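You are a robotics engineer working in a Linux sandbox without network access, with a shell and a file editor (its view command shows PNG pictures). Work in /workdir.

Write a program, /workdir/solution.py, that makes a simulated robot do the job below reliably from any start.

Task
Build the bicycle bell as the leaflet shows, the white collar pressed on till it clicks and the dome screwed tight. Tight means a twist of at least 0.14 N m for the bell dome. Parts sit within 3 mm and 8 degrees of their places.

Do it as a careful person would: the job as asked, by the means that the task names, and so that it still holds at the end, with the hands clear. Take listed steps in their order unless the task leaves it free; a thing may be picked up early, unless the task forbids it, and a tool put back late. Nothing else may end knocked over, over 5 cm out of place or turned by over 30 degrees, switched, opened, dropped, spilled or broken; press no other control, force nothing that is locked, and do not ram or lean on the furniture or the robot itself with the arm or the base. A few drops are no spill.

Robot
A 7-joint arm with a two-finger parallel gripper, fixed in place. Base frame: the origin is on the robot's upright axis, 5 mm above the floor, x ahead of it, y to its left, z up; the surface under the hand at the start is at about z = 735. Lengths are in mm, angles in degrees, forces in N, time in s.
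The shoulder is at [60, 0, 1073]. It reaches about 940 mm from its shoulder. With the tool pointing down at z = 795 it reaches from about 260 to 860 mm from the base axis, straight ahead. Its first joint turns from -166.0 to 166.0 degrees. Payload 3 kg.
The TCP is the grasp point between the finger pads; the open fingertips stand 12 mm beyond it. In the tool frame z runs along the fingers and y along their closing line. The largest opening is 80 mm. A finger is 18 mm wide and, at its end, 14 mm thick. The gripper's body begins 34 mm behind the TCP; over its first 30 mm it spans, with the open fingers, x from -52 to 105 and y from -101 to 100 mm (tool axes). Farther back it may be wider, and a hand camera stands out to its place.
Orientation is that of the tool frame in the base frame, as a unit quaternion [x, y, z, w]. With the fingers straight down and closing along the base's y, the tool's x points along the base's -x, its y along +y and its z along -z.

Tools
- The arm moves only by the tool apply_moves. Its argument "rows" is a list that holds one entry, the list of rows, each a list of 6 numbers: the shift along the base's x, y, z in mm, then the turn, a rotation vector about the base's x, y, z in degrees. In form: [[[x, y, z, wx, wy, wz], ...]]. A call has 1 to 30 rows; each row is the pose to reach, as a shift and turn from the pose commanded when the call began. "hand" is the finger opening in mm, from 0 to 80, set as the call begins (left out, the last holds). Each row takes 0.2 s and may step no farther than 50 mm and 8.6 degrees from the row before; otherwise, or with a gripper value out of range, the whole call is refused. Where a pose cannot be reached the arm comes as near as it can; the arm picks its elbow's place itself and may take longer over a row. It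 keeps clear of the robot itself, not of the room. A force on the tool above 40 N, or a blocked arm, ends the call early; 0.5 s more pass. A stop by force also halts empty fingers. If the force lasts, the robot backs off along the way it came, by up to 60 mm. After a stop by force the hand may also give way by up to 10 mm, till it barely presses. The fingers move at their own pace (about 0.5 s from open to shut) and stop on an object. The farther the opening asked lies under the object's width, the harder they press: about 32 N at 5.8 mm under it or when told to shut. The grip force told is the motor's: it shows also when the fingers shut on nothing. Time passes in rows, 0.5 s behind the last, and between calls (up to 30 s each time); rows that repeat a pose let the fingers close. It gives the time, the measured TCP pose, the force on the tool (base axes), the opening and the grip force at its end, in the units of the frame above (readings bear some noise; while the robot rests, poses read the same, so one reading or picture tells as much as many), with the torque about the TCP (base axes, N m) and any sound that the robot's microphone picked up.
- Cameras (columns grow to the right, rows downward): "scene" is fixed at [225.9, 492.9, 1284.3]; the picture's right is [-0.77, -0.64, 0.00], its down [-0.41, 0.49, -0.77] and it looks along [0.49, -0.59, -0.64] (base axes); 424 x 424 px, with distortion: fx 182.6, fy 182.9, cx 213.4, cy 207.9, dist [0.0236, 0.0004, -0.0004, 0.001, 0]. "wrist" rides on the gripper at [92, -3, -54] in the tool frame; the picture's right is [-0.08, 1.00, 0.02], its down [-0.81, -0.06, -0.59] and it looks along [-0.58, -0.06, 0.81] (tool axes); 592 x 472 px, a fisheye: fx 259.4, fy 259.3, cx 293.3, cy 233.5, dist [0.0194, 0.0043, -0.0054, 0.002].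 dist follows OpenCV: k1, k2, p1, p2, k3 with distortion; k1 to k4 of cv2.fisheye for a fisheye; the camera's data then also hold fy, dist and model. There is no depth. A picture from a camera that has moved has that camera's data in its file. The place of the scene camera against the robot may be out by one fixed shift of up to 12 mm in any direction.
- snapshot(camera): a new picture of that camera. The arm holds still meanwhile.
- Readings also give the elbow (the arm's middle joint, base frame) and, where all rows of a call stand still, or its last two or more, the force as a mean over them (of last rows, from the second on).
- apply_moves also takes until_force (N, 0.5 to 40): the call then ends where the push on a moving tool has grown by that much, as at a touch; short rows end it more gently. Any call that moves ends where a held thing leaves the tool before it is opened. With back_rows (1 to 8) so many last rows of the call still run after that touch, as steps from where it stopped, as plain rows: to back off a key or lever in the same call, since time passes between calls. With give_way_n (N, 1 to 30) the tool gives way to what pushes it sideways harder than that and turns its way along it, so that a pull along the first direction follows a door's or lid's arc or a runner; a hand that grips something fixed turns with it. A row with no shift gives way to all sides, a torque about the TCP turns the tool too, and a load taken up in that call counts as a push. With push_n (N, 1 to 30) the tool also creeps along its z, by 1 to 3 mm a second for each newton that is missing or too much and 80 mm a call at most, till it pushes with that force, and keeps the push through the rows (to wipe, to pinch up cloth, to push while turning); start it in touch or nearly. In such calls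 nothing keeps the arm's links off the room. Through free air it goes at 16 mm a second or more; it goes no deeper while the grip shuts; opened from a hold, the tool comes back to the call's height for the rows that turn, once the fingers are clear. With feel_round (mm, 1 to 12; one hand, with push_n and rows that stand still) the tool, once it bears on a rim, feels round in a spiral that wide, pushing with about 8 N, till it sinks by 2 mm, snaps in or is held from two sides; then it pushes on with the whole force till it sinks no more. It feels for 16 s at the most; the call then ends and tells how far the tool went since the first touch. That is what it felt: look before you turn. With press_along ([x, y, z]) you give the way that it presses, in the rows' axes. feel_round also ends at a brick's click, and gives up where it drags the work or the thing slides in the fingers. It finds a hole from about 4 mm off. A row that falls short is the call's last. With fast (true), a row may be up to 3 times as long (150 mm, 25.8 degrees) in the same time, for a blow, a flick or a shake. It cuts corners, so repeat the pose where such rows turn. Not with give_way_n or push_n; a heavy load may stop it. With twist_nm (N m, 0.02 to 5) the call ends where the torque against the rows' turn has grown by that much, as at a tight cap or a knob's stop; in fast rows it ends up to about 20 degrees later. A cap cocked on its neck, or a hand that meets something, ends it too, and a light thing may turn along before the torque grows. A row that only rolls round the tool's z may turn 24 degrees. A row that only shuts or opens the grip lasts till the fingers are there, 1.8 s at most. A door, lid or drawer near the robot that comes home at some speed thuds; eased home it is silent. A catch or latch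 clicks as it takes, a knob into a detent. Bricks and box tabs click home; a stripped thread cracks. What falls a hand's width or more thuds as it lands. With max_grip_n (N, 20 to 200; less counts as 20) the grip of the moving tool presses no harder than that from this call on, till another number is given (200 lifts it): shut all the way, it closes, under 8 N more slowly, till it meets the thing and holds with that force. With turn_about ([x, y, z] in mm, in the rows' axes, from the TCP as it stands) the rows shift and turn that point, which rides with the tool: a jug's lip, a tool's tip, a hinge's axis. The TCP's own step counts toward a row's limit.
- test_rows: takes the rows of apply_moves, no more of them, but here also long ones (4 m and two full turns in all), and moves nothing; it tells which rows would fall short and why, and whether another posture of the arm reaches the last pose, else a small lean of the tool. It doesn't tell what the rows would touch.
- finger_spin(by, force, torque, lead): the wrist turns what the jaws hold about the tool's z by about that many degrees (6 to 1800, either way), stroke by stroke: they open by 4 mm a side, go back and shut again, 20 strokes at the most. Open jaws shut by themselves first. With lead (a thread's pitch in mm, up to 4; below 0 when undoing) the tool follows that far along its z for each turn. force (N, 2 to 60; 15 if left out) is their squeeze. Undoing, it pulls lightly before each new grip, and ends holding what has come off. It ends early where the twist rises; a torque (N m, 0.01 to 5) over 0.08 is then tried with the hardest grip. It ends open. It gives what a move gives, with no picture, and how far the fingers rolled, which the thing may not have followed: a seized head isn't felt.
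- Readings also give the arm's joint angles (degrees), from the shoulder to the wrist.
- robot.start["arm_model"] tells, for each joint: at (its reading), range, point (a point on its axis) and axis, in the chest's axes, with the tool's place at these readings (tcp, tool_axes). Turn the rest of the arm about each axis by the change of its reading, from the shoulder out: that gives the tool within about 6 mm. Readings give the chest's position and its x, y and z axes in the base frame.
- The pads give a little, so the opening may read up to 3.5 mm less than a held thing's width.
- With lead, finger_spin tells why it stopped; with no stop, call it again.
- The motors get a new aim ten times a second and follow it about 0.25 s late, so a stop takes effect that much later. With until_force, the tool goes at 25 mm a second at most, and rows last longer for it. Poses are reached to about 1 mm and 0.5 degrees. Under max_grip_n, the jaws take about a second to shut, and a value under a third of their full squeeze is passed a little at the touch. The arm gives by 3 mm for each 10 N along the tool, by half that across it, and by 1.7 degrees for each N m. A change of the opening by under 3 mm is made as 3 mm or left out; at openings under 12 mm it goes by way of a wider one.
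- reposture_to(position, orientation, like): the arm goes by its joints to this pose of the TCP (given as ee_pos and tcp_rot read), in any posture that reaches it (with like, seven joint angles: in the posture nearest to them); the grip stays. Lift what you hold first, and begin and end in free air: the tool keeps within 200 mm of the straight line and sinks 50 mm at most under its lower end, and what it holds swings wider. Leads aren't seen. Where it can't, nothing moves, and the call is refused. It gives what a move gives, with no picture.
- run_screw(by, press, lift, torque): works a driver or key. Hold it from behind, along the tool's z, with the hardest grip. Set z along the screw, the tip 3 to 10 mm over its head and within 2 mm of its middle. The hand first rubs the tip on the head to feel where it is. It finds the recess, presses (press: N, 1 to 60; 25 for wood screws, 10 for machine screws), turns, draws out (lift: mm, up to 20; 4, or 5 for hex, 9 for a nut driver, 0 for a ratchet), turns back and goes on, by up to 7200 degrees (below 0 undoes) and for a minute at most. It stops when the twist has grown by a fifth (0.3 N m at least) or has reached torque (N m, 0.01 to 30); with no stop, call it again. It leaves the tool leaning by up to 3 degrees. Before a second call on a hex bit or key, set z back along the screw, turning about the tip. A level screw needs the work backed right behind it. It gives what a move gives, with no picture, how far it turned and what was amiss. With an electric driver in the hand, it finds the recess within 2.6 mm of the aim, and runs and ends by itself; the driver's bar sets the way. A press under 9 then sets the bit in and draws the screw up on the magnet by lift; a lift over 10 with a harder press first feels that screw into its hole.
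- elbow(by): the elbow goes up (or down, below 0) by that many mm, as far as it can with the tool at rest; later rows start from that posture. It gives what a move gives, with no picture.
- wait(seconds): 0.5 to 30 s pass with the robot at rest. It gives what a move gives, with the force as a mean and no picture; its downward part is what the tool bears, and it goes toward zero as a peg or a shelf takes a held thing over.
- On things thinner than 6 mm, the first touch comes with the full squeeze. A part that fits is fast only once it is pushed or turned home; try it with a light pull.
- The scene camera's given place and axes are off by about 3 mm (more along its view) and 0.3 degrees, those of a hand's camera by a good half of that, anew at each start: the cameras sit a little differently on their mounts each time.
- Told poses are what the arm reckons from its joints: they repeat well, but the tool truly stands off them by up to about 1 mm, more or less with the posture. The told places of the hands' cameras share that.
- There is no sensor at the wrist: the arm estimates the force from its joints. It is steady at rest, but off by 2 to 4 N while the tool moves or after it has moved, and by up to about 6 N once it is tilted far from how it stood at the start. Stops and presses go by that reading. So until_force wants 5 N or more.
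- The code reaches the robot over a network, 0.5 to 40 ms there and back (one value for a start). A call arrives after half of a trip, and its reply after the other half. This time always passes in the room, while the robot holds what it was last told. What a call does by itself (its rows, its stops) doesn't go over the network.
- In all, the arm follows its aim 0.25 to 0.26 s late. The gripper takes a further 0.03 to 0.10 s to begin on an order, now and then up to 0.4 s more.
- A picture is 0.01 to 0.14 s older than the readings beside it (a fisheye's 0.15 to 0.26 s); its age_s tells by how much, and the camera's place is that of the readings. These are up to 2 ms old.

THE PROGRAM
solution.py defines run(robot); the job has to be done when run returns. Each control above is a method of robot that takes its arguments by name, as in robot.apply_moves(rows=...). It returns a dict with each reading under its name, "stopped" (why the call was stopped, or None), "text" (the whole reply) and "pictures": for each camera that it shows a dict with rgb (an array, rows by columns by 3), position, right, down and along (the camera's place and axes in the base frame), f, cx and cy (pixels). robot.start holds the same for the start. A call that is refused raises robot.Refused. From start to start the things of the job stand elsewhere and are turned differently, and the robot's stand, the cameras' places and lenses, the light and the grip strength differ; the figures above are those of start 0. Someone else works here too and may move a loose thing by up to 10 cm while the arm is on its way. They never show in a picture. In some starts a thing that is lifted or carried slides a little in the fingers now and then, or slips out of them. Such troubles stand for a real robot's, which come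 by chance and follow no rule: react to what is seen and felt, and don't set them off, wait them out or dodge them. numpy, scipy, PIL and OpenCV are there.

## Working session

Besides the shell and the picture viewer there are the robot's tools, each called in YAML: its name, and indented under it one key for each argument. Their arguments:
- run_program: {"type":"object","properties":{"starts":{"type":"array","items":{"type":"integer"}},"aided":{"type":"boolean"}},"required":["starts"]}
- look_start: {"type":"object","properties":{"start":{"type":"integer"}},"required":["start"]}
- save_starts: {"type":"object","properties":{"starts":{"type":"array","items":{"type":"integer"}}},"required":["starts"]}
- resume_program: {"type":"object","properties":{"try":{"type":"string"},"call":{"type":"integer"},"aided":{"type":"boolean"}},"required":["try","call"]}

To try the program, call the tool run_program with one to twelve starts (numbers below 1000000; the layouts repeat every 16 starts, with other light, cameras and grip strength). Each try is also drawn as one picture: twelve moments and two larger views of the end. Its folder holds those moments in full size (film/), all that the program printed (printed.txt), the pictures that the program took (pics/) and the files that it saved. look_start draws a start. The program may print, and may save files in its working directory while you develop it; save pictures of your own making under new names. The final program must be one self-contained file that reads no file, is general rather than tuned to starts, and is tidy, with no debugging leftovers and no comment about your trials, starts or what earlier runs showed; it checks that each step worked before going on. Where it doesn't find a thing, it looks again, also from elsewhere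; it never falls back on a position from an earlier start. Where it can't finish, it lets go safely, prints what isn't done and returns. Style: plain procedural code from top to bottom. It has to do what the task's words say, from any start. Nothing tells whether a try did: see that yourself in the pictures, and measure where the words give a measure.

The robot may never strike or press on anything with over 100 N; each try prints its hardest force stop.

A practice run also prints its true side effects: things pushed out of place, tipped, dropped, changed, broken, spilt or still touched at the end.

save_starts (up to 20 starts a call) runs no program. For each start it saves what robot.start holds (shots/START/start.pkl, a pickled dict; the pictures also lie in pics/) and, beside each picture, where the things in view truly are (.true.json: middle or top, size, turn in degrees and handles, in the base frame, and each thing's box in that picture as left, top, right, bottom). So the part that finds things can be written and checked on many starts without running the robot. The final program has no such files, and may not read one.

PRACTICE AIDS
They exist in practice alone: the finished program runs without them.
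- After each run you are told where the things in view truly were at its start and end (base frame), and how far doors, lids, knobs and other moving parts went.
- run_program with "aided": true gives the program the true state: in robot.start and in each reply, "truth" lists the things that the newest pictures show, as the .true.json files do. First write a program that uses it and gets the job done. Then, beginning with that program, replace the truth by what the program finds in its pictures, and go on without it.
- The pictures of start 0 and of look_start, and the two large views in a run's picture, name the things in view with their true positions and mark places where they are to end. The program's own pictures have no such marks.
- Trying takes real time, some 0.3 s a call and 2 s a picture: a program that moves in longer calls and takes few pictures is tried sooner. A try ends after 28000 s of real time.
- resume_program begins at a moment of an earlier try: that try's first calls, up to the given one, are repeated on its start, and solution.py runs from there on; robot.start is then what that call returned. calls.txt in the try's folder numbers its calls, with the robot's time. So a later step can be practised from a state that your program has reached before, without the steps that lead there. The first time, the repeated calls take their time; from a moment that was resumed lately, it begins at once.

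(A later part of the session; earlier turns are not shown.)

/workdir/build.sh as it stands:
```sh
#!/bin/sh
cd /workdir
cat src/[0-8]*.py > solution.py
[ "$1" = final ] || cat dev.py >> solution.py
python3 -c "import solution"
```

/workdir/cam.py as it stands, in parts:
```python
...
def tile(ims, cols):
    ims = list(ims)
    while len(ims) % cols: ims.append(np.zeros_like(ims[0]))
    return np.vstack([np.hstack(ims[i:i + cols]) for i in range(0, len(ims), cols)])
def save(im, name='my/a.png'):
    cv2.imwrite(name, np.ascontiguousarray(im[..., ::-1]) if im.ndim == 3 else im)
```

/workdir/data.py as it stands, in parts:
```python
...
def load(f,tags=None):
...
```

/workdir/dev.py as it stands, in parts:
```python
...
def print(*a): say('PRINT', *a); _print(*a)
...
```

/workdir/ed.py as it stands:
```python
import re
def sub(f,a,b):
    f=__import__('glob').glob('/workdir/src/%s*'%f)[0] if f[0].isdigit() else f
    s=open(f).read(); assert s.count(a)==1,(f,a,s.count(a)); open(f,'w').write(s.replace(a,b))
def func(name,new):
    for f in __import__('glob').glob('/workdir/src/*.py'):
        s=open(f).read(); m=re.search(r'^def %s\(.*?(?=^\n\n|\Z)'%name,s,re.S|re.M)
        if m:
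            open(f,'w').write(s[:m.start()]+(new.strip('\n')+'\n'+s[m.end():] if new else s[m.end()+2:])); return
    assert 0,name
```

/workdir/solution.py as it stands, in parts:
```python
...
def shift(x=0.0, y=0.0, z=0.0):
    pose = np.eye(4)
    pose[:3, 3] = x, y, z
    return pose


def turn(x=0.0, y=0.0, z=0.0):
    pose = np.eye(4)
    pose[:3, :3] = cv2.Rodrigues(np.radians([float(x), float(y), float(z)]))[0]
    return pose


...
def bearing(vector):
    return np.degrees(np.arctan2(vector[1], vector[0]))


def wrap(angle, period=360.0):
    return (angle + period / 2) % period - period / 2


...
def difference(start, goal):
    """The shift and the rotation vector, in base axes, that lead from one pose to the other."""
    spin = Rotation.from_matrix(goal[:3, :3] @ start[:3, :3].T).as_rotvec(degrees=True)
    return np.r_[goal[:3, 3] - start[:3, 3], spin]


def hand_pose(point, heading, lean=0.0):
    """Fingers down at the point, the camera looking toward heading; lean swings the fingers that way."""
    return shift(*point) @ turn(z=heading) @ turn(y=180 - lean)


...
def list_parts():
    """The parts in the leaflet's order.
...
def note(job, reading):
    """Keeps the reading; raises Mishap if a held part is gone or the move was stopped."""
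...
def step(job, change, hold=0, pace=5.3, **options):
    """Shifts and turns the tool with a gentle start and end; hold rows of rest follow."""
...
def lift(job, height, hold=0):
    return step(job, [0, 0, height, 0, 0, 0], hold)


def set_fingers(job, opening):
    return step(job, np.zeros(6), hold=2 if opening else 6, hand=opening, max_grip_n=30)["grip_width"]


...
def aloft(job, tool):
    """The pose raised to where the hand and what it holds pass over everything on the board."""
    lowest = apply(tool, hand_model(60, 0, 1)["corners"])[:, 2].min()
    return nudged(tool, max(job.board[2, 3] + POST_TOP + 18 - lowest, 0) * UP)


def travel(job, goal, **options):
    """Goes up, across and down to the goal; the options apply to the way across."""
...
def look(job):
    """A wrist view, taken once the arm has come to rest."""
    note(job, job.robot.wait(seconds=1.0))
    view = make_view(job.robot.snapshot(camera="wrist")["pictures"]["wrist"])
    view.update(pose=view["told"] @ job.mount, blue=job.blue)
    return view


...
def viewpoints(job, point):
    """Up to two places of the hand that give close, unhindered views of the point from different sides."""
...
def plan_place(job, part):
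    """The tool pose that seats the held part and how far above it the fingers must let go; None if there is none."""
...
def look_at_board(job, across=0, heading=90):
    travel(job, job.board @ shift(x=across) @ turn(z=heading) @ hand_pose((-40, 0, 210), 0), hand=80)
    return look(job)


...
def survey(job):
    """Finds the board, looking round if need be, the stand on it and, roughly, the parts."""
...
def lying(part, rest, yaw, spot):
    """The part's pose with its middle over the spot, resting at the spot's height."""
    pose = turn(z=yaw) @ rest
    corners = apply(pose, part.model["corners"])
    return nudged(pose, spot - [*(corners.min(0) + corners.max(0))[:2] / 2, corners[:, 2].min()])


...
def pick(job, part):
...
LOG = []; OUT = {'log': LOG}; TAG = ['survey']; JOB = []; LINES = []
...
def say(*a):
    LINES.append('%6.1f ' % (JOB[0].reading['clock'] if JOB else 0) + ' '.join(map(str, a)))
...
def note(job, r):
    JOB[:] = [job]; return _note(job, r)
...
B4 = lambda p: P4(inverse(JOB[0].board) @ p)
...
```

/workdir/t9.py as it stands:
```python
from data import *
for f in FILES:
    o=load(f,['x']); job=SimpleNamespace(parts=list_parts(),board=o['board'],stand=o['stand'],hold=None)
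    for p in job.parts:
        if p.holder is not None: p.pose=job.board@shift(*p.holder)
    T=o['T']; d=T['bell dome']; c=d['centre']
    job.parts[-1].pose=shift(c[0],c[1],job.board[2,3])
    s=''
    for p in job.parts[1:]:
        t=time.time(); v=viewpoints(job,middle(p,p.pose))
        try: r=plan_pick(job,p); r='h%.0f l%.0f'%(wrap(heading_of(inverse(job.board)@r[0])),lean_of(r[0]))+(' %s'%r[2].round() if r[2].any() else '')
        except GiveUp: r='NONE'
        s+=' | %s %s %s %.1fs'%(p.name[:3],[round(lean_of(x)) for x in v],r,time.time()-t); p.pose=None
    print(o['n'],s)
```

run_program:
  starts: [2,7,0,15]
  aided: true

```text
start 2: the program ran to its end; ended at 105 s after 61 calls; force stops 0; side effects: none; picture: runs/019_start2/film.png
truly, at the start (base frame, mm): thumb lever middle [597.0, 533.0, 756.0], turned 2.0 degrees; gear wheel middle [709.0, 478.0, 754.0], turned 81.0 degrees; striker arm middle [701.0, 540.0, 759.0], turned 116.0 degrees; striker ring middle [634.0, 253.0, 754.0], turned -92.0 degrees; bell dome middle [696.0, 191.0, 753.0], turned 152.0 degrees; bell stand middle [684.0, 368.0, 785.0], turned -82.0 degrees; bell kit board middle [674.0, 367.0, 754.0], turned -82.0 degrees
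truly, at the end (base frame, mm): thumb lever middle [634.0, 460.0, 748.0], turned -37.0 degrees; gear wheel middle [709.0, 478.0, 754.0], turned 81.0 degrees; striker arm middle [701.0, 540.0, 759.0], turned 116.0 degrees; striker ring middle [634.0, 253.0, 754.0], turned -92.0 degrees; striker ring middle [642.0, 198.0, 754.0], turned 96.0 degrees; retaining collar middle [737.0, 275.0, 756.0], turned 8.0 degrees; bell dome middle [696.0, 191.0, 753.0], turned 152.0 degrees; bell stand middle [684.0, 368.0, 785.0], turned -82.0 degrees; bell kit board middle [674.0, 367.0, 754.0], turned -82.0 degrees; bell leaflet middle [907.0, 399.0, 863.0], turned -82.0 degrees
lever: it left the fingers
Stopped: the lever lies where the hand can't take it. Not done: lever, gear, striker arm, left ring, right ring, collar, dome

start 7: the program ran to its end; ended at 110 s after 70 calls; force stops 0; side effects: none; picture: runs/019_start7/film.png
truly, at the start (base frame, mm): thumb lever middle [715.0, 302.0, 773.0], turned -140.0 degrees; striker arm middle [817.0, 299.0, 776.0], turned 80.0 degrees; bell dome middle [740.0, -68.0, 770.0], turned -165.0 degrees; folded blue t-shirt middle [637.0, -322.0, 799.0], turned -95.0 degrees; folded blue t-shirt middle [639.0, -321.0, 778.0], turned -94.0 degrees; folded blue t-shirt middle [641.0, -329.0, 757.0], turned -97.0 degrees
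truly, at the end (base frame, mm): thumb lever middle [752.0, 155.0, 827.0], turned -100.0 degrees; gear wheel middle [811.0, 237.0, 771.0], turned -105.0 degrees; striker arm middle [817.0, 299.0, 776.0], turned 80.0 degrees; striker ring middle [687.0, 35.0, 771.0], turned -111.0 degrees; striker ring middle [682.0, -20.0, 771.0], turned 85.0 degrees; retaining collar middle [792.0, 32.0, 772.0], turned -5.0 degrees; bell dome middle [740.0, -68.0, 770.0], turned -165.0 degrees; bell stand middle [762.0, 136.0, 802.0], turned -95.0 degrees; bell kit board middle [752.0, 137.0, 771.0], turned -95.0 degrees; bell leaflet middle [985.0, 115.0, 880.0], turned -95.0 degrees
Stopped: the lever lies where the hand can't take it. Not done: lever, gear, striker arm, left ring, right ring, collar, dome

start 0: the program ran to its end; ended at 868 s after 665 calls; force stops 0; side effects: none; picture: runs/019_start0/film.png
truly, at the start (base frame, mm): thumb lever middle [710.0, 251.0, 761.0], turned -147.0 degrees; bell dome middle [766.0, -138.0, 758.0], turned -72.0 degrees
truly, at the end (base frame, mm): thumb lever middle [731.0, 100.0, 815.0], turned -107.0 degrees; bell dome middle [738.0, 80.0, 825.0], turned -59.0 degrees; bell stand middle [738.0, 80.0, 791.0], turned -102.0 degrees; bell kit board middle [728.0, 82.0, 759.0], turned -102.0 degrees; bell leaflet middle [957.0, 33.0, 868.0], turned -102.0 degrees
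right ring: it left the fingers
dome: it left the fingers
The bell is built. [-4.25  0.  ]

start 15: the program ran to its end; ended at 765 s after 605 calls; force stops 0; side effects: none; picture: runs/019_start15/film.png
truly, at the start (base frame, mm): thumb lever middle [619.0, 403.0, 772.0], turned -34.0 degrees; gear wheel middle [722.0, 376.0, 770.0], turned -98.0 degrees; striker arm middle [716.0, 439.0, 775.0], turned -94.0 degrees; bell dome middle [750.0, 103.0, 769.0], turned 146.0 degrees; folded blue t-shirt middle [661.0, -206.0, 798.0], turned -84.0 degrees; folded blue t-shirt middle [663.0, -205.0, 777.0], turned -83.0 degrees; folded blue t-shirt middle [667.0, -212.0, 756.0], turned -85.0 degrees
truly, at the end (base frame, mm): thumb lever middle [681.0, 285.0, 826.0], turned -86.0 degrees; bell dome middle [694.0, 269.0, 836.0], turned 146.0 degrees; bell stand middle [694.0, 269.0, 801.0], turned -84.0 degrees; bell kit board middle [684.0, 267.0, 770.0], turned -84.0 degrees; bell leaflet middle [916.0, 297.0, 878.0], turned -84.0 degrees
The bell is built. [-4.52  0.  ]
```

```bash
cd /workdir && cat runs/019_start2/log.txt runs/019_start7/log.txt; grep -v "plan_place\|lower left 0.0\|  stand" runs/019_start0/log.txt | tail -52
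```

```text
  29.0  sightings lever [[-179.9, -48.7, 8.3, 144.7, 0.0], [-180.0, -48.6, 8.3, 144.6, 0.0], [379.1, -16.3, -5.2, -66.4, 169.0]]
  29.0  sightings dome [[177.0, -3.0, 0.0, 82.1, 0.0]]
  46.4  identify lever 0.57 [-179.4, -48.1, 8.3, 145.2, 0.0]
  46.4 located lever [-179.4, -48.1, 8.3, 145.2, 0.0]
  46.4  plan_pick [-176.1, -50.4, 22.3] head -215 lean 0 9 
  58.0  pregrasp 0.59 [0. 0. 0.]
  65.2  lower left 0.0 [0.4, -1.1, 1.0]
  67.5  grip 8.3 [-3.8, -0.0, 13.2, -179.8, 179.9]
  68.6  plan_place ('head 61 lean -0', 3.0)
  70.4 HEARD thud place lever
  70.4 STOPPED stopped in row 10: the held thing left the tool; the commanded pose is now the measured one place lever at [-73.8, -18.4, 115.9]
  72.7 PRINT lever: it left the fingers
  76.0  stand 0.59 [0.9, 10.6, 0.0, -0.2, 0.0]
  76.0 seat lever 0.00 None
  80.0  sightings lever [[-97.3, -18.8, 0.0, 106.5, 0.0], [382.6, -54.7, -12.0, 97.1, 0.0], [379.9, -14.5, -5.2, -69.6, 169.0]]
  94.9  identify lever 0.56 [-97.4, -18.6, 0.0, 106.3, 0.0]
  94.9 located lever [-97.4, -18.6, 0.0, 106.3, 0.0]
  94.9 PRINT Stopped: the lever lies where the hand can't take it. Not done: lever, gear, striker arm, left ring, right ring, collar, dome
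  29.9  sightings lever [[-153.8, -52.4, 8.3, 16.7, 0.0], [-390.6, -27.6, -5.2, 64.9, 169.0], [-151.4, -53.2, 15.1, 44.5, 169.0]]
  29.9  sightings dome [[204.8, 7.8, 0.0, 95.4, 0.0]]
  47.4  identify lever 0.67 [-153.6, -51.5, 8.3, 15.7, 0.0]
  47.4 located lever [-153.6, -51.5, 8.3, 15.7, 0.0]
  47.4  plan_pick [-157.4, -52.6, 22.3] head 16 lean 0 9 
  60.5  pregrasp 0.69 [0.  0.5 0. ]
  65.2  lower left 0.0 [1.8, 1.1, 1.8]
  67.5  grip 8.2 [-4.1, 0.0, 14.0, 179.9, 179.8]
  68.6  plan_place ('head 61 lean -0', 2.5)
  72.6  plan_place ('head 61 lean -0', 2.5)
  74.1  stand 0.57 [-0.4, 10.3, 0.0, -0.1, 0.0]
  74.1  hold 0.24 0.24 [-4.1, 0.0, 14.0, 179.9, 179.8]
  74.1  plan_place ('head 61 lean -0', 2.5)
  85.7  lower left 0.0 [1.6, 0.6, 1.2]
  92.0  stand 0.63 [-0.3, 10.4, 0.0, -0.2, 0.0]
  92.0 seat lever 0.52 [-1.72 -5.96]
 103.2  identify lever 0.53 [-12.7, 4.7, 62.4, 56.3, 0.0]
 103.2 located lever [-12.7, 4.7, 62.4, 56.3, 0.0]
 103.2 PRINT Stopped: the lever lies where the hand can't take it. Not done: lever, gear, striker arm, left ring, right ring, collar, dome
 242.5  plan_pick [162.5, -54.9, 20.1] head -188 lean 0 13 
 252.1  pregrasp 0.58 [0.  0.5 0. ]
 260.7  grip 11.5 [-0.1, 0.0, 10.3, -110.2, 179.9]
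 267.2  hold 0.36 0.36 [-0.1, 0.0, 10.3, -110.2, 179.9]
 284.8 seat left ring 0.51 [-0.25  0.  ]
 297.6  identify right ring 0.74 [106.4, -54.9, 10.1, 102.1, 0.0]
 297.6  identify right ring 0.59 [107.7, -56.4, 10.1, 102.1, 0.0]
 297.6 located right ring [106.4, -54.9, 10.1, 102.1, 0.0]
 297.6  plan_pick [106.4, -54.9, 20.1] head -198 lean 0 13 
 306.8  pregrasp 0.67 [0. 0. 0.]
 317.6  grip 11.5 [0.1, -0.0, 10.1, -120.3, 179.5]
 318.7 HEARD thud place right ring
 318.7 STOPPED stopped in row 6: the held thing left the tool; the commanded pose is now the measured one place right ring at [106.3, -54.8, 117.2]
 320.6 PRINT right ring: it left the fingers
 325.4 seat right ring 0.06 None
 328.9  sightings right ring [[106.8, -56.0, 10.1, 102.1, 0.0], [-104.7, 49.8, 9.1, 102.1, 0.0], [-15.8, -92.6, 0.0, 102.1, 0.0]]
 342.4  identify right ring 0.74 [106.7, -55.5, 10.1, 102.1, 0.0]
 342.4  identify right ring 0.58 [108.1, -56.9, 10.1, 102.1, 0.0]
 342.4 located right ring [106.7, -55.5, 10.1, 102.1, 0.0]
 342.4  plan_pick [106.7, -55.5, 20.1] head -198 lean 0 13 
 351.8  pregrasp 0.70 [0.5 0.5 0. ]
 358.6  grip 11.5 [-0.1, -0.0, 10.1, -120.3, 179.6]
 364.9  hold 0.39 0.39 [-0.1, -0.0, 10.1, -120.3, 179.6]
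 385.2 seat right ring 0.58 [1.26 0.  ]
 400.0  identify collar 0.93 [99.5, 50.3, 10.1, 102.1, 0.0]
 400.0  identify collar 0.70 [100.1, 51.2, 10.1, 102.1, 0.0]
 400.0 located collar [99.5, 50.3, 10.1, 102.1, 0.0]
 400.0  plan_pick [99.5, 50.3, 22.7] head 72 lean 0 12 
 410.2  pregrasp 0.76 [ 0.5 -0.5  0. ]
 422.0  grip 10.8 [-0.7, -0.0, 12.0, 149.9, 179.7]
 431.1  hold 0.16 0.42 [-0.7, -0.0, 14.0, 149.9, 179.7]
 452.7  lower left 1.1 [-1.3, 0.2, 4.3]
 460.8 seat collar 0.73 [1.62 0.  ]
 484.9 HEARD snap press_collar collar
 502.8  identify dome 0.68 [206.4, 83.2, 0.0, 102.1, 0.0]
 502.8 located dome [206.4, 83.2, 0.0, 102.1, 0.0]
 502.8  plan_pick [206.4, 83.2, 13.2] head -268 lean 0 58 
 508.9  pregrasp 0.73 [0. 0. 0.]
 518.2  grip 57.0 [0.1, 0.0, 12.5, 170.2, 179.7]
 519.4 STOPPED stopped in row 6: the held thing left the tool; the commanded pose is now the measured one place dome at [206.1, 82.6, 110.2]
 521.0 PRINT dome: it left the fingers
 525.9 seat dome 0.02 None
 529.4  sightings dome [[208.3, 91.2, 0.0, 102.1, 0.0]]
 551.1  identify dome 0.69 [207.4, 92.3, 0.0, 102.1, 0.0]
 551.1 located dome [207.4, 92.3, 0.0, 102.1, 0.0]
 551.1  plan_pick [207.4, 92.3, 13.2] head -268 lean 0 58 
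 556.6  pregrasp 0.74 [ 0.5 -0.5  0. ]
 563.7  grip 57.0 [0.1, -0.0, 13.2, 169.9, 179.8]
 570.4  hold 0.55 0.55 [0.1, -0.0, 13.2, 169.9, 179.8]
 585.7 seat dome 0.78 [-1.84  0.  ]
 864.0 seat dome 0.79 [-4.25  0.  ]
 864.0 PRINT The bell is built. [-4.25  0.  ]
```

View /workdir/runs/019_start0/film.png

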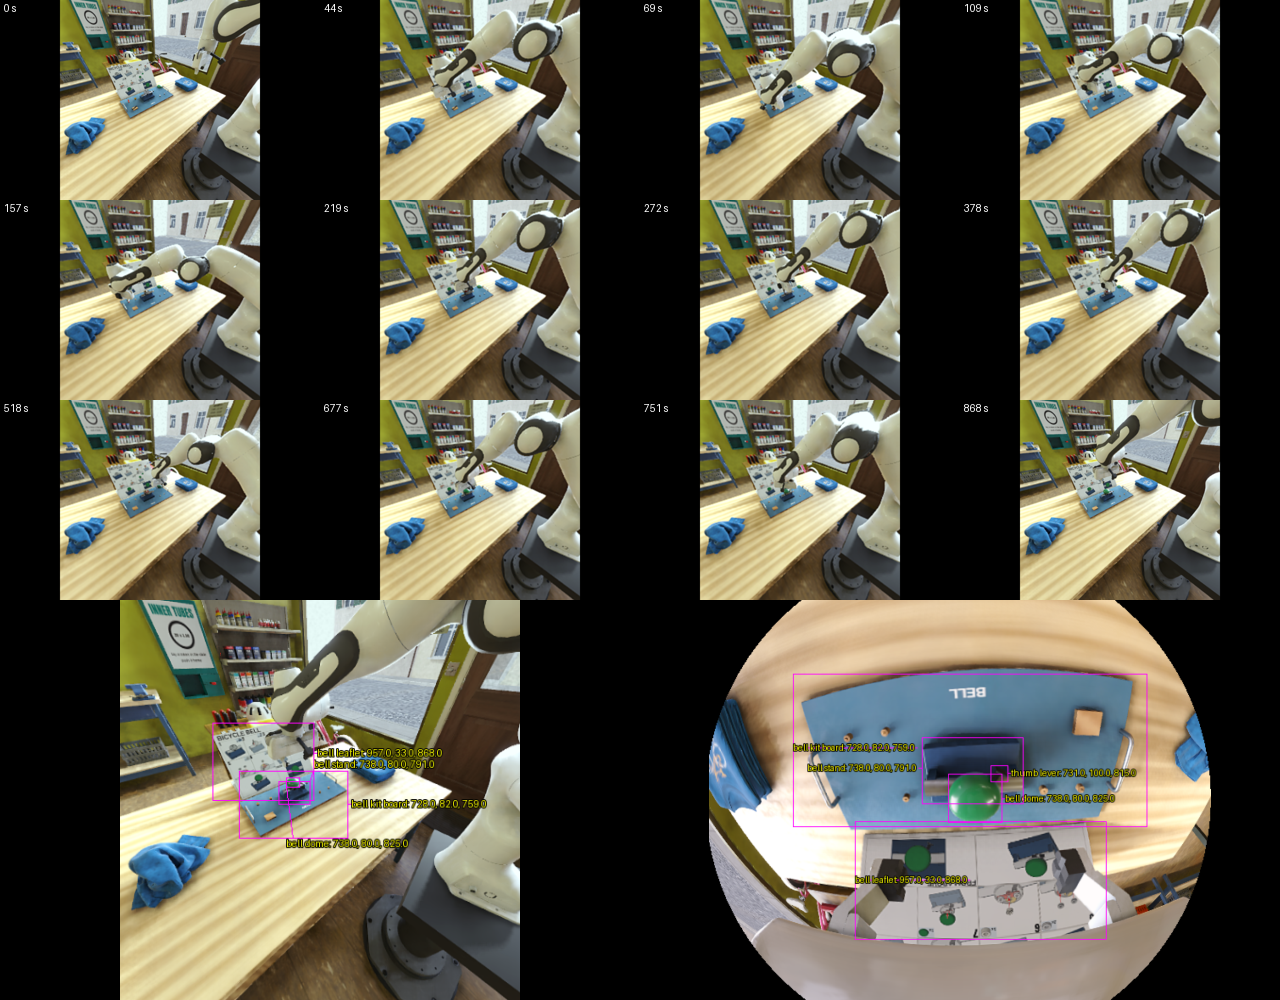

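```bash
cd /workdir
cat > tq.py <<'E'
import pickle,sys,numpy as np,cv2
ims=[]
for f in sys.argv[1:]:
    o=pickle.load(open(f+'/log.pkl','rb')); M=[m for m in o['moves'] if m[1].startswith('screw') and m[2][5]<0 and m[6]<60 and not any(m[2][:5])]
    if not M: continue
    a=np.cumsum([-m[2][5] for m in M]); t=np.array([m[5][2] for m in M]); fz=np.array([m[4][2] for m in M]); fl=np.array([np.hypot(*m[4][:2]) for m in M])
    print(f,'turned',a[-1],'free %.2f sd %.3f'%(np.median(t[:-8]),t[:-8].std()),'last',[(int(x-a[-1]),float(y)) for x,y in zip(a[-7:],t[-7:])],'fz',fz.min(),fz.max(),'lat %.1f'%fl.max())
    im=np.full((160,600,3),255,np.uint8)
    for v in (0,.2,.4): cv2.line(im,(0,int(120-v*200)),(600,int(120-v*200)),(200,200,200))
    for x,y in zip(a,t): cv2.circle(im,(int(x/3.2),int(120-y*200)),2,(255,0,0),-1)
    cv2.putText(im,f[5:],(3,14),0,.45,(0,0,0),1); ims.append(im)
from cam import tile,save
save(tile(ims,2))
E
python3 tq.py runs/019_start0 runs/019_start15; grep "seat\|hold\|FORCE" runs/019_start15/log.txt
```

```text
runs/019_start0 turned 1446.0 free 0.03 sd 0.094 last [(-36, -0.11), (-26, 0.03), (-16, 0.14), (-12, 0.21), (-8, 0.27), (-4, 0.25), (0, 0.35)] fz 1.6 6.0 lat 6.2
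runs/019_start15 turned 1440.0 free 0.08 sd 0.086 last [(-30, 0.02), (-20, 0.34), (-16, 0.28), (-12, 0.32), (-8, 0.33), (-4, 0.24), (0, 0.51)] fz -0.7 3.7 lat 7.0
  79.4  hold 0.42 0.47 [-2.2, 0.0, 13.9, 179.9, 173.0]
  95.6 seat lever 0.50 [-1.59 -2.42]
 135.1  hold 0.56 0.57 [0.1, -0.0, 13.5, -150.0, 179.7]
 155.7 seat gear 0.53 [-0.03  0.  ]
 200.7  hold 0.50 0.50 [-0.2, -0.0, 16.9, 90.3, 179.8]
 230.7 seat striker arm 0.63 [-1.2   0.14]
 266.8  hold 0.43 0.43 [-0.0, -0.0, 9.8, -100.2, 179.6]
 284.1 seat left ring 0.55 [-0.73  0.  ]
 323.1  hold 0.37 0.37 [-0.3, 0.0, 9.9, -100.4, 179.5]
 340.4 seat right ring 0.50 [0.93 0.  ]
 380.7  hold 0.42 0.42 [0.3, -0.0, 13.0, 170.0, 179.7]
 407.5 seat collar 0.77 [1.82 0.  ]
 483.5  hold 0.55 0.55 [0.5, 0.0, 13.0, -160.4, 180.0]
 504.7 seat dome 0.77 [-1.76  0.  ]
 761.1 seat dome 0.79 [-4.52  0.  ]
```

View /workdir/my/a.png

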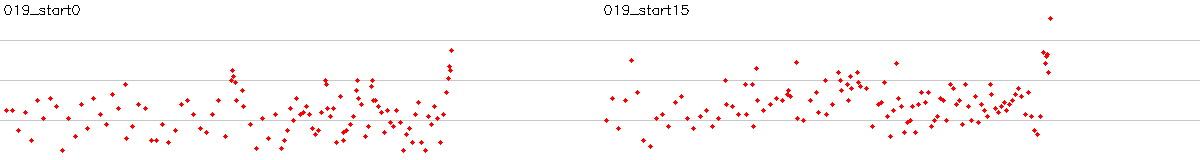

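```bash
cd /workdir && python3 - <<'E'
import pickle,numpy as np
for f in ('runs/019_start0','runs/019_start15'):
    o=pickle.load(open(f+'/log.pkl','rb')); M=[m for m in o['moves'] if m[1].startswith('screw')]
    print([ (a[5][2],b[5][2]) for a,b in zip(M,M[1:]) if not any(b[2]) and b[6]>60])
    print([ (a[5][2],b[5][2]) for a,b in zip(M,M[1:]) if not any(b[2]) and b[6]<60])
    for m in M[-5:]: print(m)
E
```

```text
[(-0.11, -0.1), (-0.14, -0.02), (0.11, 0.11), (0.15, 0.16), (-0.1, -0.01), (0.1, 0.05), (0.09, 0.07), (-0.03, 0.0), (-0.14, -0.08), (-0.04, -0.07), (-0.06, -0.06), (0.09, 0.08), (-0.07, -0.02), (0.01, 0.03), (0.32, -0.06)]
[(0.01, 0.0), (0.15, 0.15), (-0.11, -0.14), (0.09, 0.1), (-0.09, -0.08), (0.04, 0.03), (0.1, 0.14), (-0.05, -0.04), (0.05, 0.06), (-0.02, -0.02), (0.09, 0.06), (-0.04, -0.09), (-0.02, -0.03), (-0.06, -0.07), (0.09, 0.07)]
(856.0, 'screw_dome dome', [0.0, 0.0, 0.0, 0.0, 0.0, -4.0], [739.1, 78.4, 829.7], [-2.0, -1.2, 3.9], [-0.02, -0.01, 0.27], 57.0)
(856.7, 'screw_dome dome', [0.0, 0.0, 0.0, 0.0, 0.0, -4.0], [739.4, 78.1, 829.7], [-1.4, -1.3, 4.7], [-0.09, -0.03, 0.25], 57.0)
(857.4, 'screw_dome dome', [0.0, 0.0, 0.0, 0.0, 0.0, -4.0], [739.4, 78.1, 829.6], [0.1, -0.9, 4.1], [-0.02, 0.14, 0.35], 56.7)
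(858.1, 'screw_dome dome', [0.0, 0.0, 1.0, 0.0, 0.0, 0.0], [739.4, 78.1, 829.6], [-0.1, 0.0, 2.9], [0.02, 0.1, 0.32], 56.7)
(859.5, 'screw_dome dome', [0.0, 0.0, 0.0, 0.0, 0.0, 0.0], [738.6, 78.6, 829.2], [0.5, -0.7, 1.2], [0.11, 0.04, -0.06], 66.8)
[(0.29, 0.26), (0.04, 0.12), (-0.08, -0.07), (0.2, 0.22), (0.24, 0.18), (0.07, 0.12), (0.03, 0.03), (0.14, 0.17), (0.1, 0.14), (0.06, 0.05), (0.08, 0.1), (0.11, 0.15), (0.06, 0.09), (-0.08, -0.05), (0.46, 0.08)]
[(0.15, 0.31), (-0.04, -0.08), (-0.02, -0.02), (0.18, 0.21), (-0.06, -0.1), (0.07, -0.02), (0.08, 0.1), (0.09, -0.08), (0.17, 0.21), (0.09, 0.09), (-0.06, -0.11), (0.0, -0.01), (-0.08, 0.0), (0.17, 0.19), (0.07, 0.08)]
(753.2, 'screw_dome dome', [0.0, 0.0, 0.0, 0.0, 0.0, -4.0], [694.2, 268.3, 839.1], [1.4, -1.2, 0.9], [0.02, -0.02, 0.33], 56.8)
(754.0, 'screw_dome dome', [0.0, 0.0, 0.0, 0.0, 0.0, -4.0], [694.1, 268.3, 839.1], [0.6, -2.1, -0.4], [-0.09, -0.08, 0.24], 56.8)
(754.8, 'screw_dome dome', [0.0, 0.0, 0.0, 0.0, 0.0, -4.0], [694.0, 268.4, 839.0], [-1.9, -4.5, 0.6], [0.07, 0.02, 0.51], 56.8)
(755.5, 'screw_dome dome', [0.0, 0.0, 1.0, 0.0, 0.0, 0.0], [694.0, 268.3, 839.0], [-1.9, -4.2, -1.2], [0.08, -0.03, 0.46], 56.8)
(756.8, 'screw_dome dome', [0.0, 0.0, 0.0, 0.0, 0.0, 0.0], [694.1, 269.2, 839.7], [-0.3, -0.8, -1.9], [-0.05, -0.03, 0.08], 66.8)
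```

```bash
cd /workdir
cat > dropx.py <<'E'

def _run(robot):
    job = SimpleNamespace(robot=robot, parts=list_parts(), mount=np.eye(4), board=None, stand=None, blue=None, hold=None, width=0)
    note(job, robot.start)
    rng = np.random.default_rng(int(abs(robot.start['ee_pos'][0] * 1000 + robot.start['pictures']['wrist']['rgb'].sum())))
    survey(job)
    for part in job.parts:
        try:
            pick(job, part)
            a = job.tool.copy(); b = aloft(job, a); c = aloft(job, plan_place(job, part)[0])
            l1 = b[2, 3] - a[2, 3]; l2 = np.linalg.norm(difference(b, c)[:3]); s = rng.uniform(30, l1 + l2)
            lift(job, min(s, l1))
            if s > l1: step(job, difference(b, c) * (s - l1) / l2)
            at = B4(job.tool @ job.hold)[:3]
            job.hold = None
            try: set_fingers(job, min(job.width + 20, 80))
            except Mishap: pass
        except (Mishap, GiveUp) as e:
            at = str(e)
        part.pose = None
        TAG.append('drop ' + part.name)
        try:
            look_at_board(job)
            key = {'lever': 'lever', 'gear': 'gear', 'striker arm': 'striker arm', 'collar': 'collar', 'dome': 'dome'}.get(part.name, 'ring')
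            ts = [t for t in LOG[-1]['truth'] if key in t['name'] and not any(p.pose is not None and p.model is part.model and np.linalg.norm(p.pose[:3, 3] - t['centre']) < 8 for p in job.parts)]
            if not ts: say('DROP', part.name, at, 'unseen'); TAG.pop(); continue
            t = ts[0]
            say('DROP', part.name, at, '->', B4(shift(*t['centre']))[:3], 'tilt', t['tilt'], 'yaw %.0f' % wrap(t['yaw'] - bearing(job.board[:, 0])))
            OUT.setdefault('drops', {})[part.name] = t
            for p in viewpoints(job, np.array(t['centre'], float)):
                travel(job, p, hand=60); look(job)
            part.pose = lying(part, turn(), t['yaw'] + 61 * (part.name == 'lever'), np.r_[t['centre'][:2], t['foot_top_z'][0]])
        except Mishap as e: say('DROP view', e)
        TAG.pop()
    travel(job, hand_pose((400, 0, 1000), 0))
E
./build.sh; cat dropx.py >> solution.py
```

```text
(no output)
```

run_program:
  starts: [1,3,4,5,6,8,9,10,12,13]
  aided: true

```text
start 1: the program ran to its end; ended at 479 s after 294 calls; force stops 0; side effects: none; picture: runs/020_start1/film.png
truly, at the start (base frame, mm): thumb lever middle [575.0, 387.0, 761.0], turned 171.0 degrees; gear wheel middle [692.0, 403.0, 759.0], turned -40.0 degrees; striker arm middle [650.0, 450.0, 764.0], turned 146.0 degrees; bell dome middle [840.0, 155.0, 758.0], turned 160.0 degrees
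truly, at the end (base frame, mm): thumb lever middle [605.0, 270.0, 753.0], turned -35.0 degrees; gear wheel middle [693.0, 403.0, 759.0], turned -40.0 degrees; striker arm middle [691.0, 374.0, 755.0], turned 139.0 degrees; bell dome middle [827.0, 172.0, 758.0], turned 169.0 degrees

start 3: the program ran to its end; ended at 436 s after 264 calls; force stops 0; side effects: none; picture: runs/020_start3/film.png
truly, at the start (base frame, mm): thumb lever middle [564.0, 549.0, 764.0], turned -128.0 degrees; gear wheel middle [673.0, 505.0, 762.0], turned -85.0 degrees; striker arm middle [665.0, 567.0, 767.0], turned 156.0 degrees; bell dome middle [654.0, 207.0, 761.0], turned 152.0 degrees
truly, at the end (base frame, mm): thumb lever middle [582.0, 515.0, 762.0], turned -64.0 degrees; gear wheel middle [659.0, 409.0, 815.0], turned -94.0 degrees; striker arm middle [665.0, 567.0, 767.0], turned 156.0 degrees; striker ring middle [620.0, 304.0, 752.0], turned -150.0 degrees; striker ring middle [626.0, 338.0, 772.0], turned 115.0 degrees; bell dome middle [664.0, 214.0, 761.0], turned 152.0 degrees; folded blue t-shirt middle [621.0, -78.0, 790.0], turned -83.0 degrees; folded blue t-shirt middle [622.0, -77.0, 768.0], turned -82.0 degrees; folded blue t-shirt middle [626.0, -84.0, 748.0], turned -85.0 degrees

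start 4: the program ran to its end; ended at 481 s after 302 calls; force stops 0; side effects: none; picture: runs/020_start4/film.png
truly, at the start (base frame, mm): thumb lever middle [640.0, 322.0, 772.0], turned 19.0 degrees; gear wheel middle [746.0, 255.0, 770.0], turned -102.0 degrees; striker arm middle [749.0, 318.0, 775.0], turned 129.0 degrees; striker ring middle [632.0, 48.0, 770.0], turned 115.0 degrees; striker ring middle [630.0, -8.0, 770.0], turned -91.0 degrees; retaining collar middle [737.0, 51.0, 771.0], turned -3.0 degrees; bell dome middle [739.0, -23.0, 769.0], turned 51.0 degrees; folded blue t-shirt middle [600.0, -311.0, 798.0], turned -92.0 degrees; folded blue t-shirt middle [601.0, -310.0, 776.0], turned -91.0 degrees; folded blue t-shirt middle [605.0, -318.0, 756.0], turned -94.0 degrees; bell stand middle [702.0, 152.0, 801.0], turned -93.0 degrees; bell kit board middle [692.0, 153.0, 769.0], turned -93.0 degrees
truly, at the end (base frame, mm): thumb lever middle [648.0, 200.0, 774.0], turned -22.0 degrees; gear wheel middle [746.0, 255.0, 770.0], turned -102.0 degrees; striker arm middle [749.0, 318.0, 775.0], turned 129.0 degrees; striker ring middle [632.0, 48.0, 770.0], turned 115.0 degrees; striker ring middle [629.0, -8.0, 770.0], turned -91.0 degrees; retaining collar middle [737.0, 50.0, 771.0], turned -9.0 degrees; bell dome middle [764.0, 70.0, 769.0], turned 8.0 degrees; bell stand middle [702.0, 152.0, 801.0], turned -93.0 degrees; bell kit board middle [692.0, 153.0, 769.0], turned -93.0 degrees; folded blue t-shirt middle [600.0, -311.0, 798.0], turned -92.0 degrees; folded blue t-shirt middle [601.0, -310.0, 776.0], turned -91.0 degrees; folded blue t-shirt middle [605.0, -318.0, 756.0], turned -94.0 degrees

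start 5: the program ran to its end; ended at 491 s after 303 calls; force stops 0; side effects: none; picture: runs/020_start5/film.png
truly, at the start (base frame, mm): thumb lever middle [425.0, 595.0, 760.0], turned -90.0 degrees; gear wheel middle [538.0, 627.0, 758.0], turned -31.0 degrees; striker arm middle [493.0, 672.0, 763.0], turned 163.0 degrees; bell dome middle [697.0, 421.0, 757.0], turned -159.0 degrees
truly, at the end (base frame, mm): thumb lever middle [425.0, 595.0, 760.0], turned -92.0 degrees; striker arm middle [539.0, 602.0, 754.0], turned 154.0 degrees; striker ring middle [611.0, 403.0, 758.0], turned 137.0 degrees; striker ring middle [645.0, 374.0, 748.0], turned -47.0 degrees; bell dome middle [689.0, 471.0, 757.0], turned -145.0 degrees

start 6: the program ran to its end; ended at 448 s after 280 calls; force stops 1, the hardest at 50 N; side effects: none; picture: runs/020_start6/film.png
truly, at the start (base frame, mm): thumb lever middle [574.0, 458.0, 762.0], turned 116.0 degrees; gear wheel middle [704.0, 436.0, 760.0], turned 103.0 degrees; striker arm middle [692.0, 497.0, 765.0], turned -178.0 degrees; striker ring middle [644.0, 207.0, 760.0], turned 90.0 degrees; striker ring middle [655.0, 152.0, 760.0], turned 83.0 degrees; retaining collar middle [745.0, 235.0, 762.0], turned 12.0 degrees; bell dome middle [805.0, 139.0, 759.0], turned -148.0 degrees; folded blue t-shirt middle [701.0, -149.0, 788.0], turned -78.0 degrees; folded blue t-shirt middle [702.0, -148.0, 767.0], turned -77.0 degrees; folded blue t-shirt middle [707.0, -155.0, 746.0], turned -80.0 degrees
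truly, at the end (base frame, mm): thumb lever middle [574.0, 458.0, 762.0], turned 116.0 degrees; gear wheel middle [704.0, 436.0, 760.0], turned 103.0 degrees; striker arm middle [691.0, 498.0, 765.0], turned -178.0 degrees; striker ring middle [638.0, 227.0, 750.0], turned -143.0 degrees; bell dome middle [762.0, 205.0, 759.0], turned -143.0 degrees; folded blue t-shirt middle [700.0, -149.0, 788.0], turned -78.0 degrees; folded blue t-shirt middle [701.0, -148.0, 767.0], turned -77.0 degrees; folded blue t-shirt middle [706.0, -155.0, 746.0], turned -79.0 degrees

start 8: the program ran to its end; ended at 441 s after 281 calls; force stops 0; side effects: none; picture: runs/020_start8/film.png
truly, at the start (base frame, mm): thumb lever middle [425.0, 560.0, 761.0], turned 39.0 degrees; gear wheel middle [537.0, 580.0, 759.0], turned -49.0 degrees; striker arm middle [493.0, 626.0, 764.0], turned 54.0 degrees; bell dome middle [695.0, 348.0, 758.0], turned -15.0 degrees; bell stand middle [581.0, 477.0, 791.0], turned -46.0 degrees; bell kit board middle [574.0, 470.0, 759.0], turned -46.0 degrees
truly, at the end (base frame, mm): thumb lever middle [424.0, 559.0, 761.0], turned 38.0 degrees; gear wheel middle [547.0, 564.0, 750.0], turned -52.0 degrees; striker arm middle [519.0, 584.0, 755.0], turned 36.0 degrees; striker ring middle [592.0, 465.0, 811.0], turned -18.0 degrees; striker ring middle [592.0, 437.0, 769.0], turned -38.0 degrees; retaining collar middle [594.0, 479.0, 813.0], turned 74.0 degrees; bell dome middle [661.0, 386.0, 758.0], turned -31.0 degrees

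start 9: the program ran to its end; ended at 465 s after 289 calls; force stops 0; side effects: none; picture: runs/020_start9/film.png
truly, at the start (base frame, mm): thumb lever middle [336.0, 609.0, 775.0], turned -87.0 degrees; gear wheel middle [446.0, 647.0, 773.0], turned 152.0 degrees; striker arm middle [399.0, 689.0, 778.0], turned -152.0 degrees; striker ring middle [533.0, 427.0, 773.0], turned -37.0 degrees; striker ring middle [575.0, 389.0, 773.0], turned -43.0 degrees; retaining collar middle [598.0, 510.0, 774.0], turned 48.0 degrees; bell dome middle [624.0, 411.0, 772.0], turned 141.0 degrees; folded blue t-shirt middle [790.0, 174.0, 801.0], turned -42.0 degrees; folded blue t-shirt middle [790.0, 175.0, 779.0], turned -41.0 degrees; folded blue t-shirt middle [798.0, 173.0, 759.0], turned -43.0 degrees
truly, at the end (base frame, mm): thumb lever middle [373.0, 593.0, 772.0], turned -81.0 degrees; striker arm middle [463.0, 677.0, 767.0], turned 138.0 degrees; striker ring middle [526.0, 475.0, 763.0], turned 53.0 degrees; striker ring middle [556.0, 424.0, 763.0], turned -48.0 degrees; retaining collar middle [601.0, 525.0, 767.0], turned 114.0 degrees; bell dome middle [624.0, 413.0, 772.0], turned 142.0 degrees

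start 10: the program ran to its end; ended at 465 s after 284 calls; force stops 0; side effects: none; picture: runs/020_start10/film.png
truly, at the start (base frame, mm): thumb lever middle [732.0, 195.0, 776.0], turned 85.0 degrees; striker arm middle [827.0, 201.0, 779.0], turned 27.0 degrees; bell dome middle [767.0, -113.0, 773.0], turned 138.0 degrees
truly, at the end (base frame, mm): thumb lever middle [723.0, 186.0, 771.0], turned 113.0 degrees; gear wheel middle [795.0, 118.0, 765.0], turned -61.0 degrees; bell dome middle [767.0, -113.0, 773.0], turned 138.0 degrees; bell stand middle [751.0, 46.0, 805.0], turned -103.0 degrees; bell kit board middle [741.0, 48.0, 773.0], turned -103.0 degrees

start 12: the program ran to its end; ended at 514 s after 310 calls; force stops 1, the hardest at 53 N; side effects: none; picture: runs/020_start12/film.png
truly, at the start (base frame, mm): thumb lever middle [705.0, 260.0, 774.0], turned -64.0 degrees; gear wheel middle [790.0, 196.0, 772.0], turned -99.0 degrees; striker arm middle [802.0, 258.0, 777.0], turned -64.0 degrees; striker ring middle [644.0, 10.0, 772.0], turned 78.0 degrees; striker ring middle [632.0, -45.0, 772.0], turned -113.0 degrees; bell dome middle [751.0, -137.0, 772.0], turned -165.0 degrees; bell stand middle [729.0, 102.0, 804.0], turned -102.0 degrees; bell kit board middle [719.0, 104.0, 772.0], turned -102.0 degrees
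truly, at the end (base frame, mm): thumb lever middle [705.0, 260.0, 774.0], turned -64.0 degrees; striker ring middle [688.0, 52.0, 782.0], turned 88.0 degrees; striker ring middle [581.0, -66.0, 762.0], turned -114.0 degrees; retaining collar middle [632.0, -260.0, 754.0], turned 78.0 degrees; bell dome middle [751.0, -137.0, 772.0], turned -164.0 degrees; bell stand middle [729.0, 102.0, 804.0], turned -102.0 degrees; bell kit board middle [719.0, 104.0, 772.0], turned -102.0 degrees; folded blue t-shirt middle [557.0, -341.0, 800.0], turned -101.0 degrees; folded blue t-shirt middle [556.0, -339.0, 779.0], turned -100.0 degrees; folded blue t-shirt middle [558.0, -347.0, 758.0], turned -103.0 degrees

start 13: the program ran to its end; ended at 450 s after 283 calls; force stops 0; side effects: none; picture: runs/020_start13/film.png
truly, at the start (base frame, mm): thumb lever middle [651.0, 317.0, 764.0], turned -77.0 degrees; gear wheel middle [745.0, 265.0, 762.0], turned -108.0 degrees; striker arm middle [747.0, 328.0, 767.0], turned -57.0 degrees; bell dome middle [758.0, 4.0, 761.0], turned 96.0 degrees; folded blue t-shirt middle [606.0, -303.0, 790.0], turned -92.0 degrees; folded blue t-shirt middle [608.0, -303.0, 769.0], turned -91.0 degrees; folded blue t-shirt middle [611.0, -310.0, 748.0], turned -93.0 degrees
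truly, at the end (base frame, mm): thumb lever middle [683.0, 255.0, 757.0], turned 89.0 degrees; striker arm middle [752.0, 241.0, 756.0], turned -23.0 degrees; striker ring middle [666.0, 53.0, 752.0], turned 63.0 degrees; retaining collar middle [743.0, 39.0, 756.0], turned 59.0 degrees; bell dome middle [759.0, 4.0, 761.0], turned 96.0 degrees; bell stand middle [702.0, 161.0, 793.0], turned -92.0 degrees; bell kit board middle [692.0, 162.0, 762.0], turned -92.0 degrees; folded blue t-shirt middle [606.0, -303.0, 790.0], turned -92.0 degrees; folded blue t-shirt middle [608.0, -303.0, 769.0], turned -91.0 degrees; folded blue t-shirt middle [611.0, -310.0, 748.0], turned -93.0 degrees
```

```bash
cd /workdir; grep -H "DROP" runs/020_start*/log.txt | sed 's/runs.020_start//; s/.log.txt: *[0-9.]* DROP//; s/\.[0-9]//g' | sort -k2,2 -s; grep -H "STOPPED\|FORCE" runs/020_start*/log.txt | cut -c9-220
```

```text
1 collar [100, 49, 74] -> [123, 47, 3] tilt 180 yaw 100
10 collar [99, 51, 67] -> [98, 51, 13] tilt 0 yaw 91
12 collar it left the fingers -> [374, -11, -6] tilt 90 yaw 179
13 collar [98, 49, 103] -> [121, 55, 6] tilt 90 yaw 151
3 collar [7, 13, 104] -> [-54, 136, -8] tilt 180 yaw -4
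4 collar [99, 51, 50] -> [99, 50, 13] tilt 0 yaw 90
5 collar [100, 49, 84] -> [100, 48, 12] tilt 0 yaw 90
6 collar [27, 20, 103] -> [80, 40, 3] tilt 180 yaw 53
8 collar [18, 17, 103] -> [8, 20, 64] tilt 0 yaw 120
9 collar it left the fingers -> [91, 63, 6] tilt 90 yaw 156
1 dome [157, -0, 103] -> [156, -0, 11] tilt 0 yaw -143
10 dome [151, 60, 48] -> [151, 60, 11] tilt 0 yaw -119
12 dome [230, 76, 103] -> [228, 79, 11] tilt 0 yaw -62
13 dome [154, 72, 72] -> [155, 72, 11] tilt 0 yaw -172
3 dome [181, 7, 94] -> [181, 7, 11] tilt 0 yaw -125
4 dome [29, 18, 103] -> [78, 76, 11] tilt 175 yaw 101
5 dome [127, 47, 103] -> [112, 47, 10] tilt 0 yaw -100
6 dome [133, 60, 103] -> [132, 59, 10] tilt 0 yaw -65
8 dome it left the fingers -> [122, 4, 9] tilt 0 yaw 15
9 dome it left the fingers -> [183, -4, 11] tilt 0 yaw -176
1 gear [-105, 51, 58] -> [-105, 52, 12] tilt 0 yaw 8
10 gear [-63, 40, 102] -> [-80, 37, 3] tilt 180 yaw 42
12 gear [-23, 29, 103] -> [-42, 44, 22] tilt 0 yaw -12
13 gear [-33, 33, 103] -> [-33, 33, 23] tilt 0 yaw -31
3 gear [-5, 26, 103] -> [-12, 25, 65] tilt 6 yaw -11
4 gear [-105, 50, 58] -> [-105, 49, 12] tilt 0 yaw -9
5 gear [-66, 40, 104] -> [-70, 39, 2] tilt 180 yaw 171
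6 gear [-104, 49, 79] -> [-105, 49, 11] tilt 0 yaw -179
8 gear [-86, 46, 102] -> [-85, 46, 1] tilt 0 yaw -6
9 gear [-27, 32, 102] -> [-73, 54, 3] tilt 0 yaw -43
1 left ring [162, -56, 53] -> [161, -55, 12] tilt 0 yaw -8
10 left ring [141, -47, 105] -> [140, -45, 2] tilt 0 yaw 21
12 left ring [117, -38, 107] -> [118, -38, 1] tilt 0 yaw -9
13 left ring [-2, 5, 107] -> [5, -6, 64] tilt 180 yaw -124
3 left ring [55, -15, 107] -> [54, -15, 22] tilt 0 yaw -162
4 left ring [163, -54, 93] -> [163, -54, 12] tilt 0 yaw 2
5 left ring [151, -52, 106] -> [151, -51, 1] tilt 0 yaw -2
6 left ring [163, -55, 58] -> [163, -55, 11] tilt 0 yaw 161
8 left ring [37, -9, 107] -> [37, -9, 20] tilt 0 yaw 8
9 left ring [125, -41, 107] -> [126, -41, 2] tilt 0 yaw -6
1 lever [-16, 3, 102] -> [-64, -101, 6] tilt 0 yaw 13
10 lever it left the fingers -> [-131, -47, 9] tilt 47 yaw -144
12 lever [-150, -38, 60] -> [-150, -45, 13] tilt 0 yaw 38
13 lever [-46, -5, 102] -> [-92, -11, 7] tilt 90 yaw -179
3 lever [-119, -37, 102] -> [-126, -38, 12] tilt 72 yaw 19
4 lever [-29, -1, 102] -> [-45, -45, 16] tilt 90 yaw 71
5 lever [-153, -53, 91] -> [-160, -53, 13] tilt 0 yaw -47
6 lever stopped in row 6: the force on the tool passed its limit at 50 N (the readings are from after the stop); the commanded pose is now the measured one -> [-153, -73, 13] tilt 0 yaw -166
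8 lever [-174, -39, 92] -> [-167, -45, 12] tilt 0 yaw 84
9 lever [-118, -37, 103] -> [-123, -38, 11] tilt 12 yaw -39
1 right ring [97, -49, 107] -> [72, -30, 2] tilt 0 yaw 24
10 right ring [90, -42, 107] -> [91, -32, 2] tilt 180 yaw -12
12 right ring [56, -20, 106] -> [56, -20, 21] tilt 0 yaw -170
13 right ring [60, -22, 106] -> [109, -22, 2] tilt 180 yaw 155
3 right ring [31, -1, 106] -> [87, -25, 2] tilt 180 yaw -67
4 right ring [107, -54, 86] -> [107, -54, 12] tilt 0 yaw -152
5 right ring [107, -56, 98] -> [106, -55, 11] tilt 0 yaw -178
6 right ring [39, -7, 107] -> [86, -57, 1] tilt 0 yaw -65
8 right ring [16, 9, 106] -> [17, 9, 62] tilt 0 yaw 28
9 right ring [101, -50, 106] -> [69, -23, 2] tilt 180 yaw 95
1 striker arm [-84, 31, 100] -> [-84, 31, 8] tilt 0 yaw -173
10 striker arm [-44, 21, 100] -> [-83, 131, -5] tilt 74 yaw -0
12 striker arm [-30, 17, 100] -> [-158, 41, 5] tilt 90 yaw 4
13 striker arm [-64, 25, 101] -> [-80, 57, 6] tilt 131 yaw 69
3 striker arm the striker arm lies where the hand can't take it -> [-168, 50, 17] tilt 0 yaw -121
4 striker arm [-168, 49, 73] -> [-168, 49, 17] tilt 0 yaw -138
5 striker arm [-86, 29, 100] -> [-85, 32, 7] tilt 0 yaw -161
6 striker arm [-168, 49, 80] -> [-168, 49, 16] tilt 0 yaw -100
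8 striker arm [-119, 38, 100] -> [-119, 39, 6] tilt 0 yaw 82
9 striker arm [-53, 23, 100] -> [-62, 96, 6] tilt 74 yaw -168
12 view stopped in row 5: the force on the tool passed its limit at 53 N (the readings are from after the stop); the commanded pose is now the measured one
_start10/log.txt:  67.2 STOPPED stopped in row 5: the held thing left the tool; the commanded pose is now the measured one survey at [-143.8, -43.0, 104.6]
_start12/log.txt: 390.9 STOPPED stopped in row 7: the held thing left the tool; the commanded pose is now the measured one survey at [66.3, 35.8, 116.9]
_start12/log.txt: 399.4 FORCE [-0.1, 4.9, 18.3] drop collar
_start12/log.txt: 407.0 STOPPED stopped in row 5: the force on the tool passed its limit at 53 N (the readings are from after the stop); the commanded pose is now the measured one drop collar at [397.5, 14.4, 61.
_start6/log.txt:  45.7 FORCE [-9.7, -0.3, 25.5] locate lever
_start6/log.txt:  53.4 STOPPED stopped in row 6: the force on the tool passed its limit at 50 N (the readings are from after the stop); the commanded pose is now the measured one locate lever at [410.7, -40.3, 58
_start8/log.txt: 417.9 STOPPED stopped in row 5: the held thing left the tool; the commanded pose is now the measured one survey at [102.5, 6.0, 116.5]
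_start9/log.txt: 382.9 STOPPED stopped in row 7: the held thing left the tool; the commanded pose is now the measured one survey at [64.3, 36.2, 116.9]
_start9/log.txt: 440.4 STOPPED stopped in row 6: the held thing left the tool; the commanded pose is now the measured one survey at [185.1, -5.1, 117.2]
```

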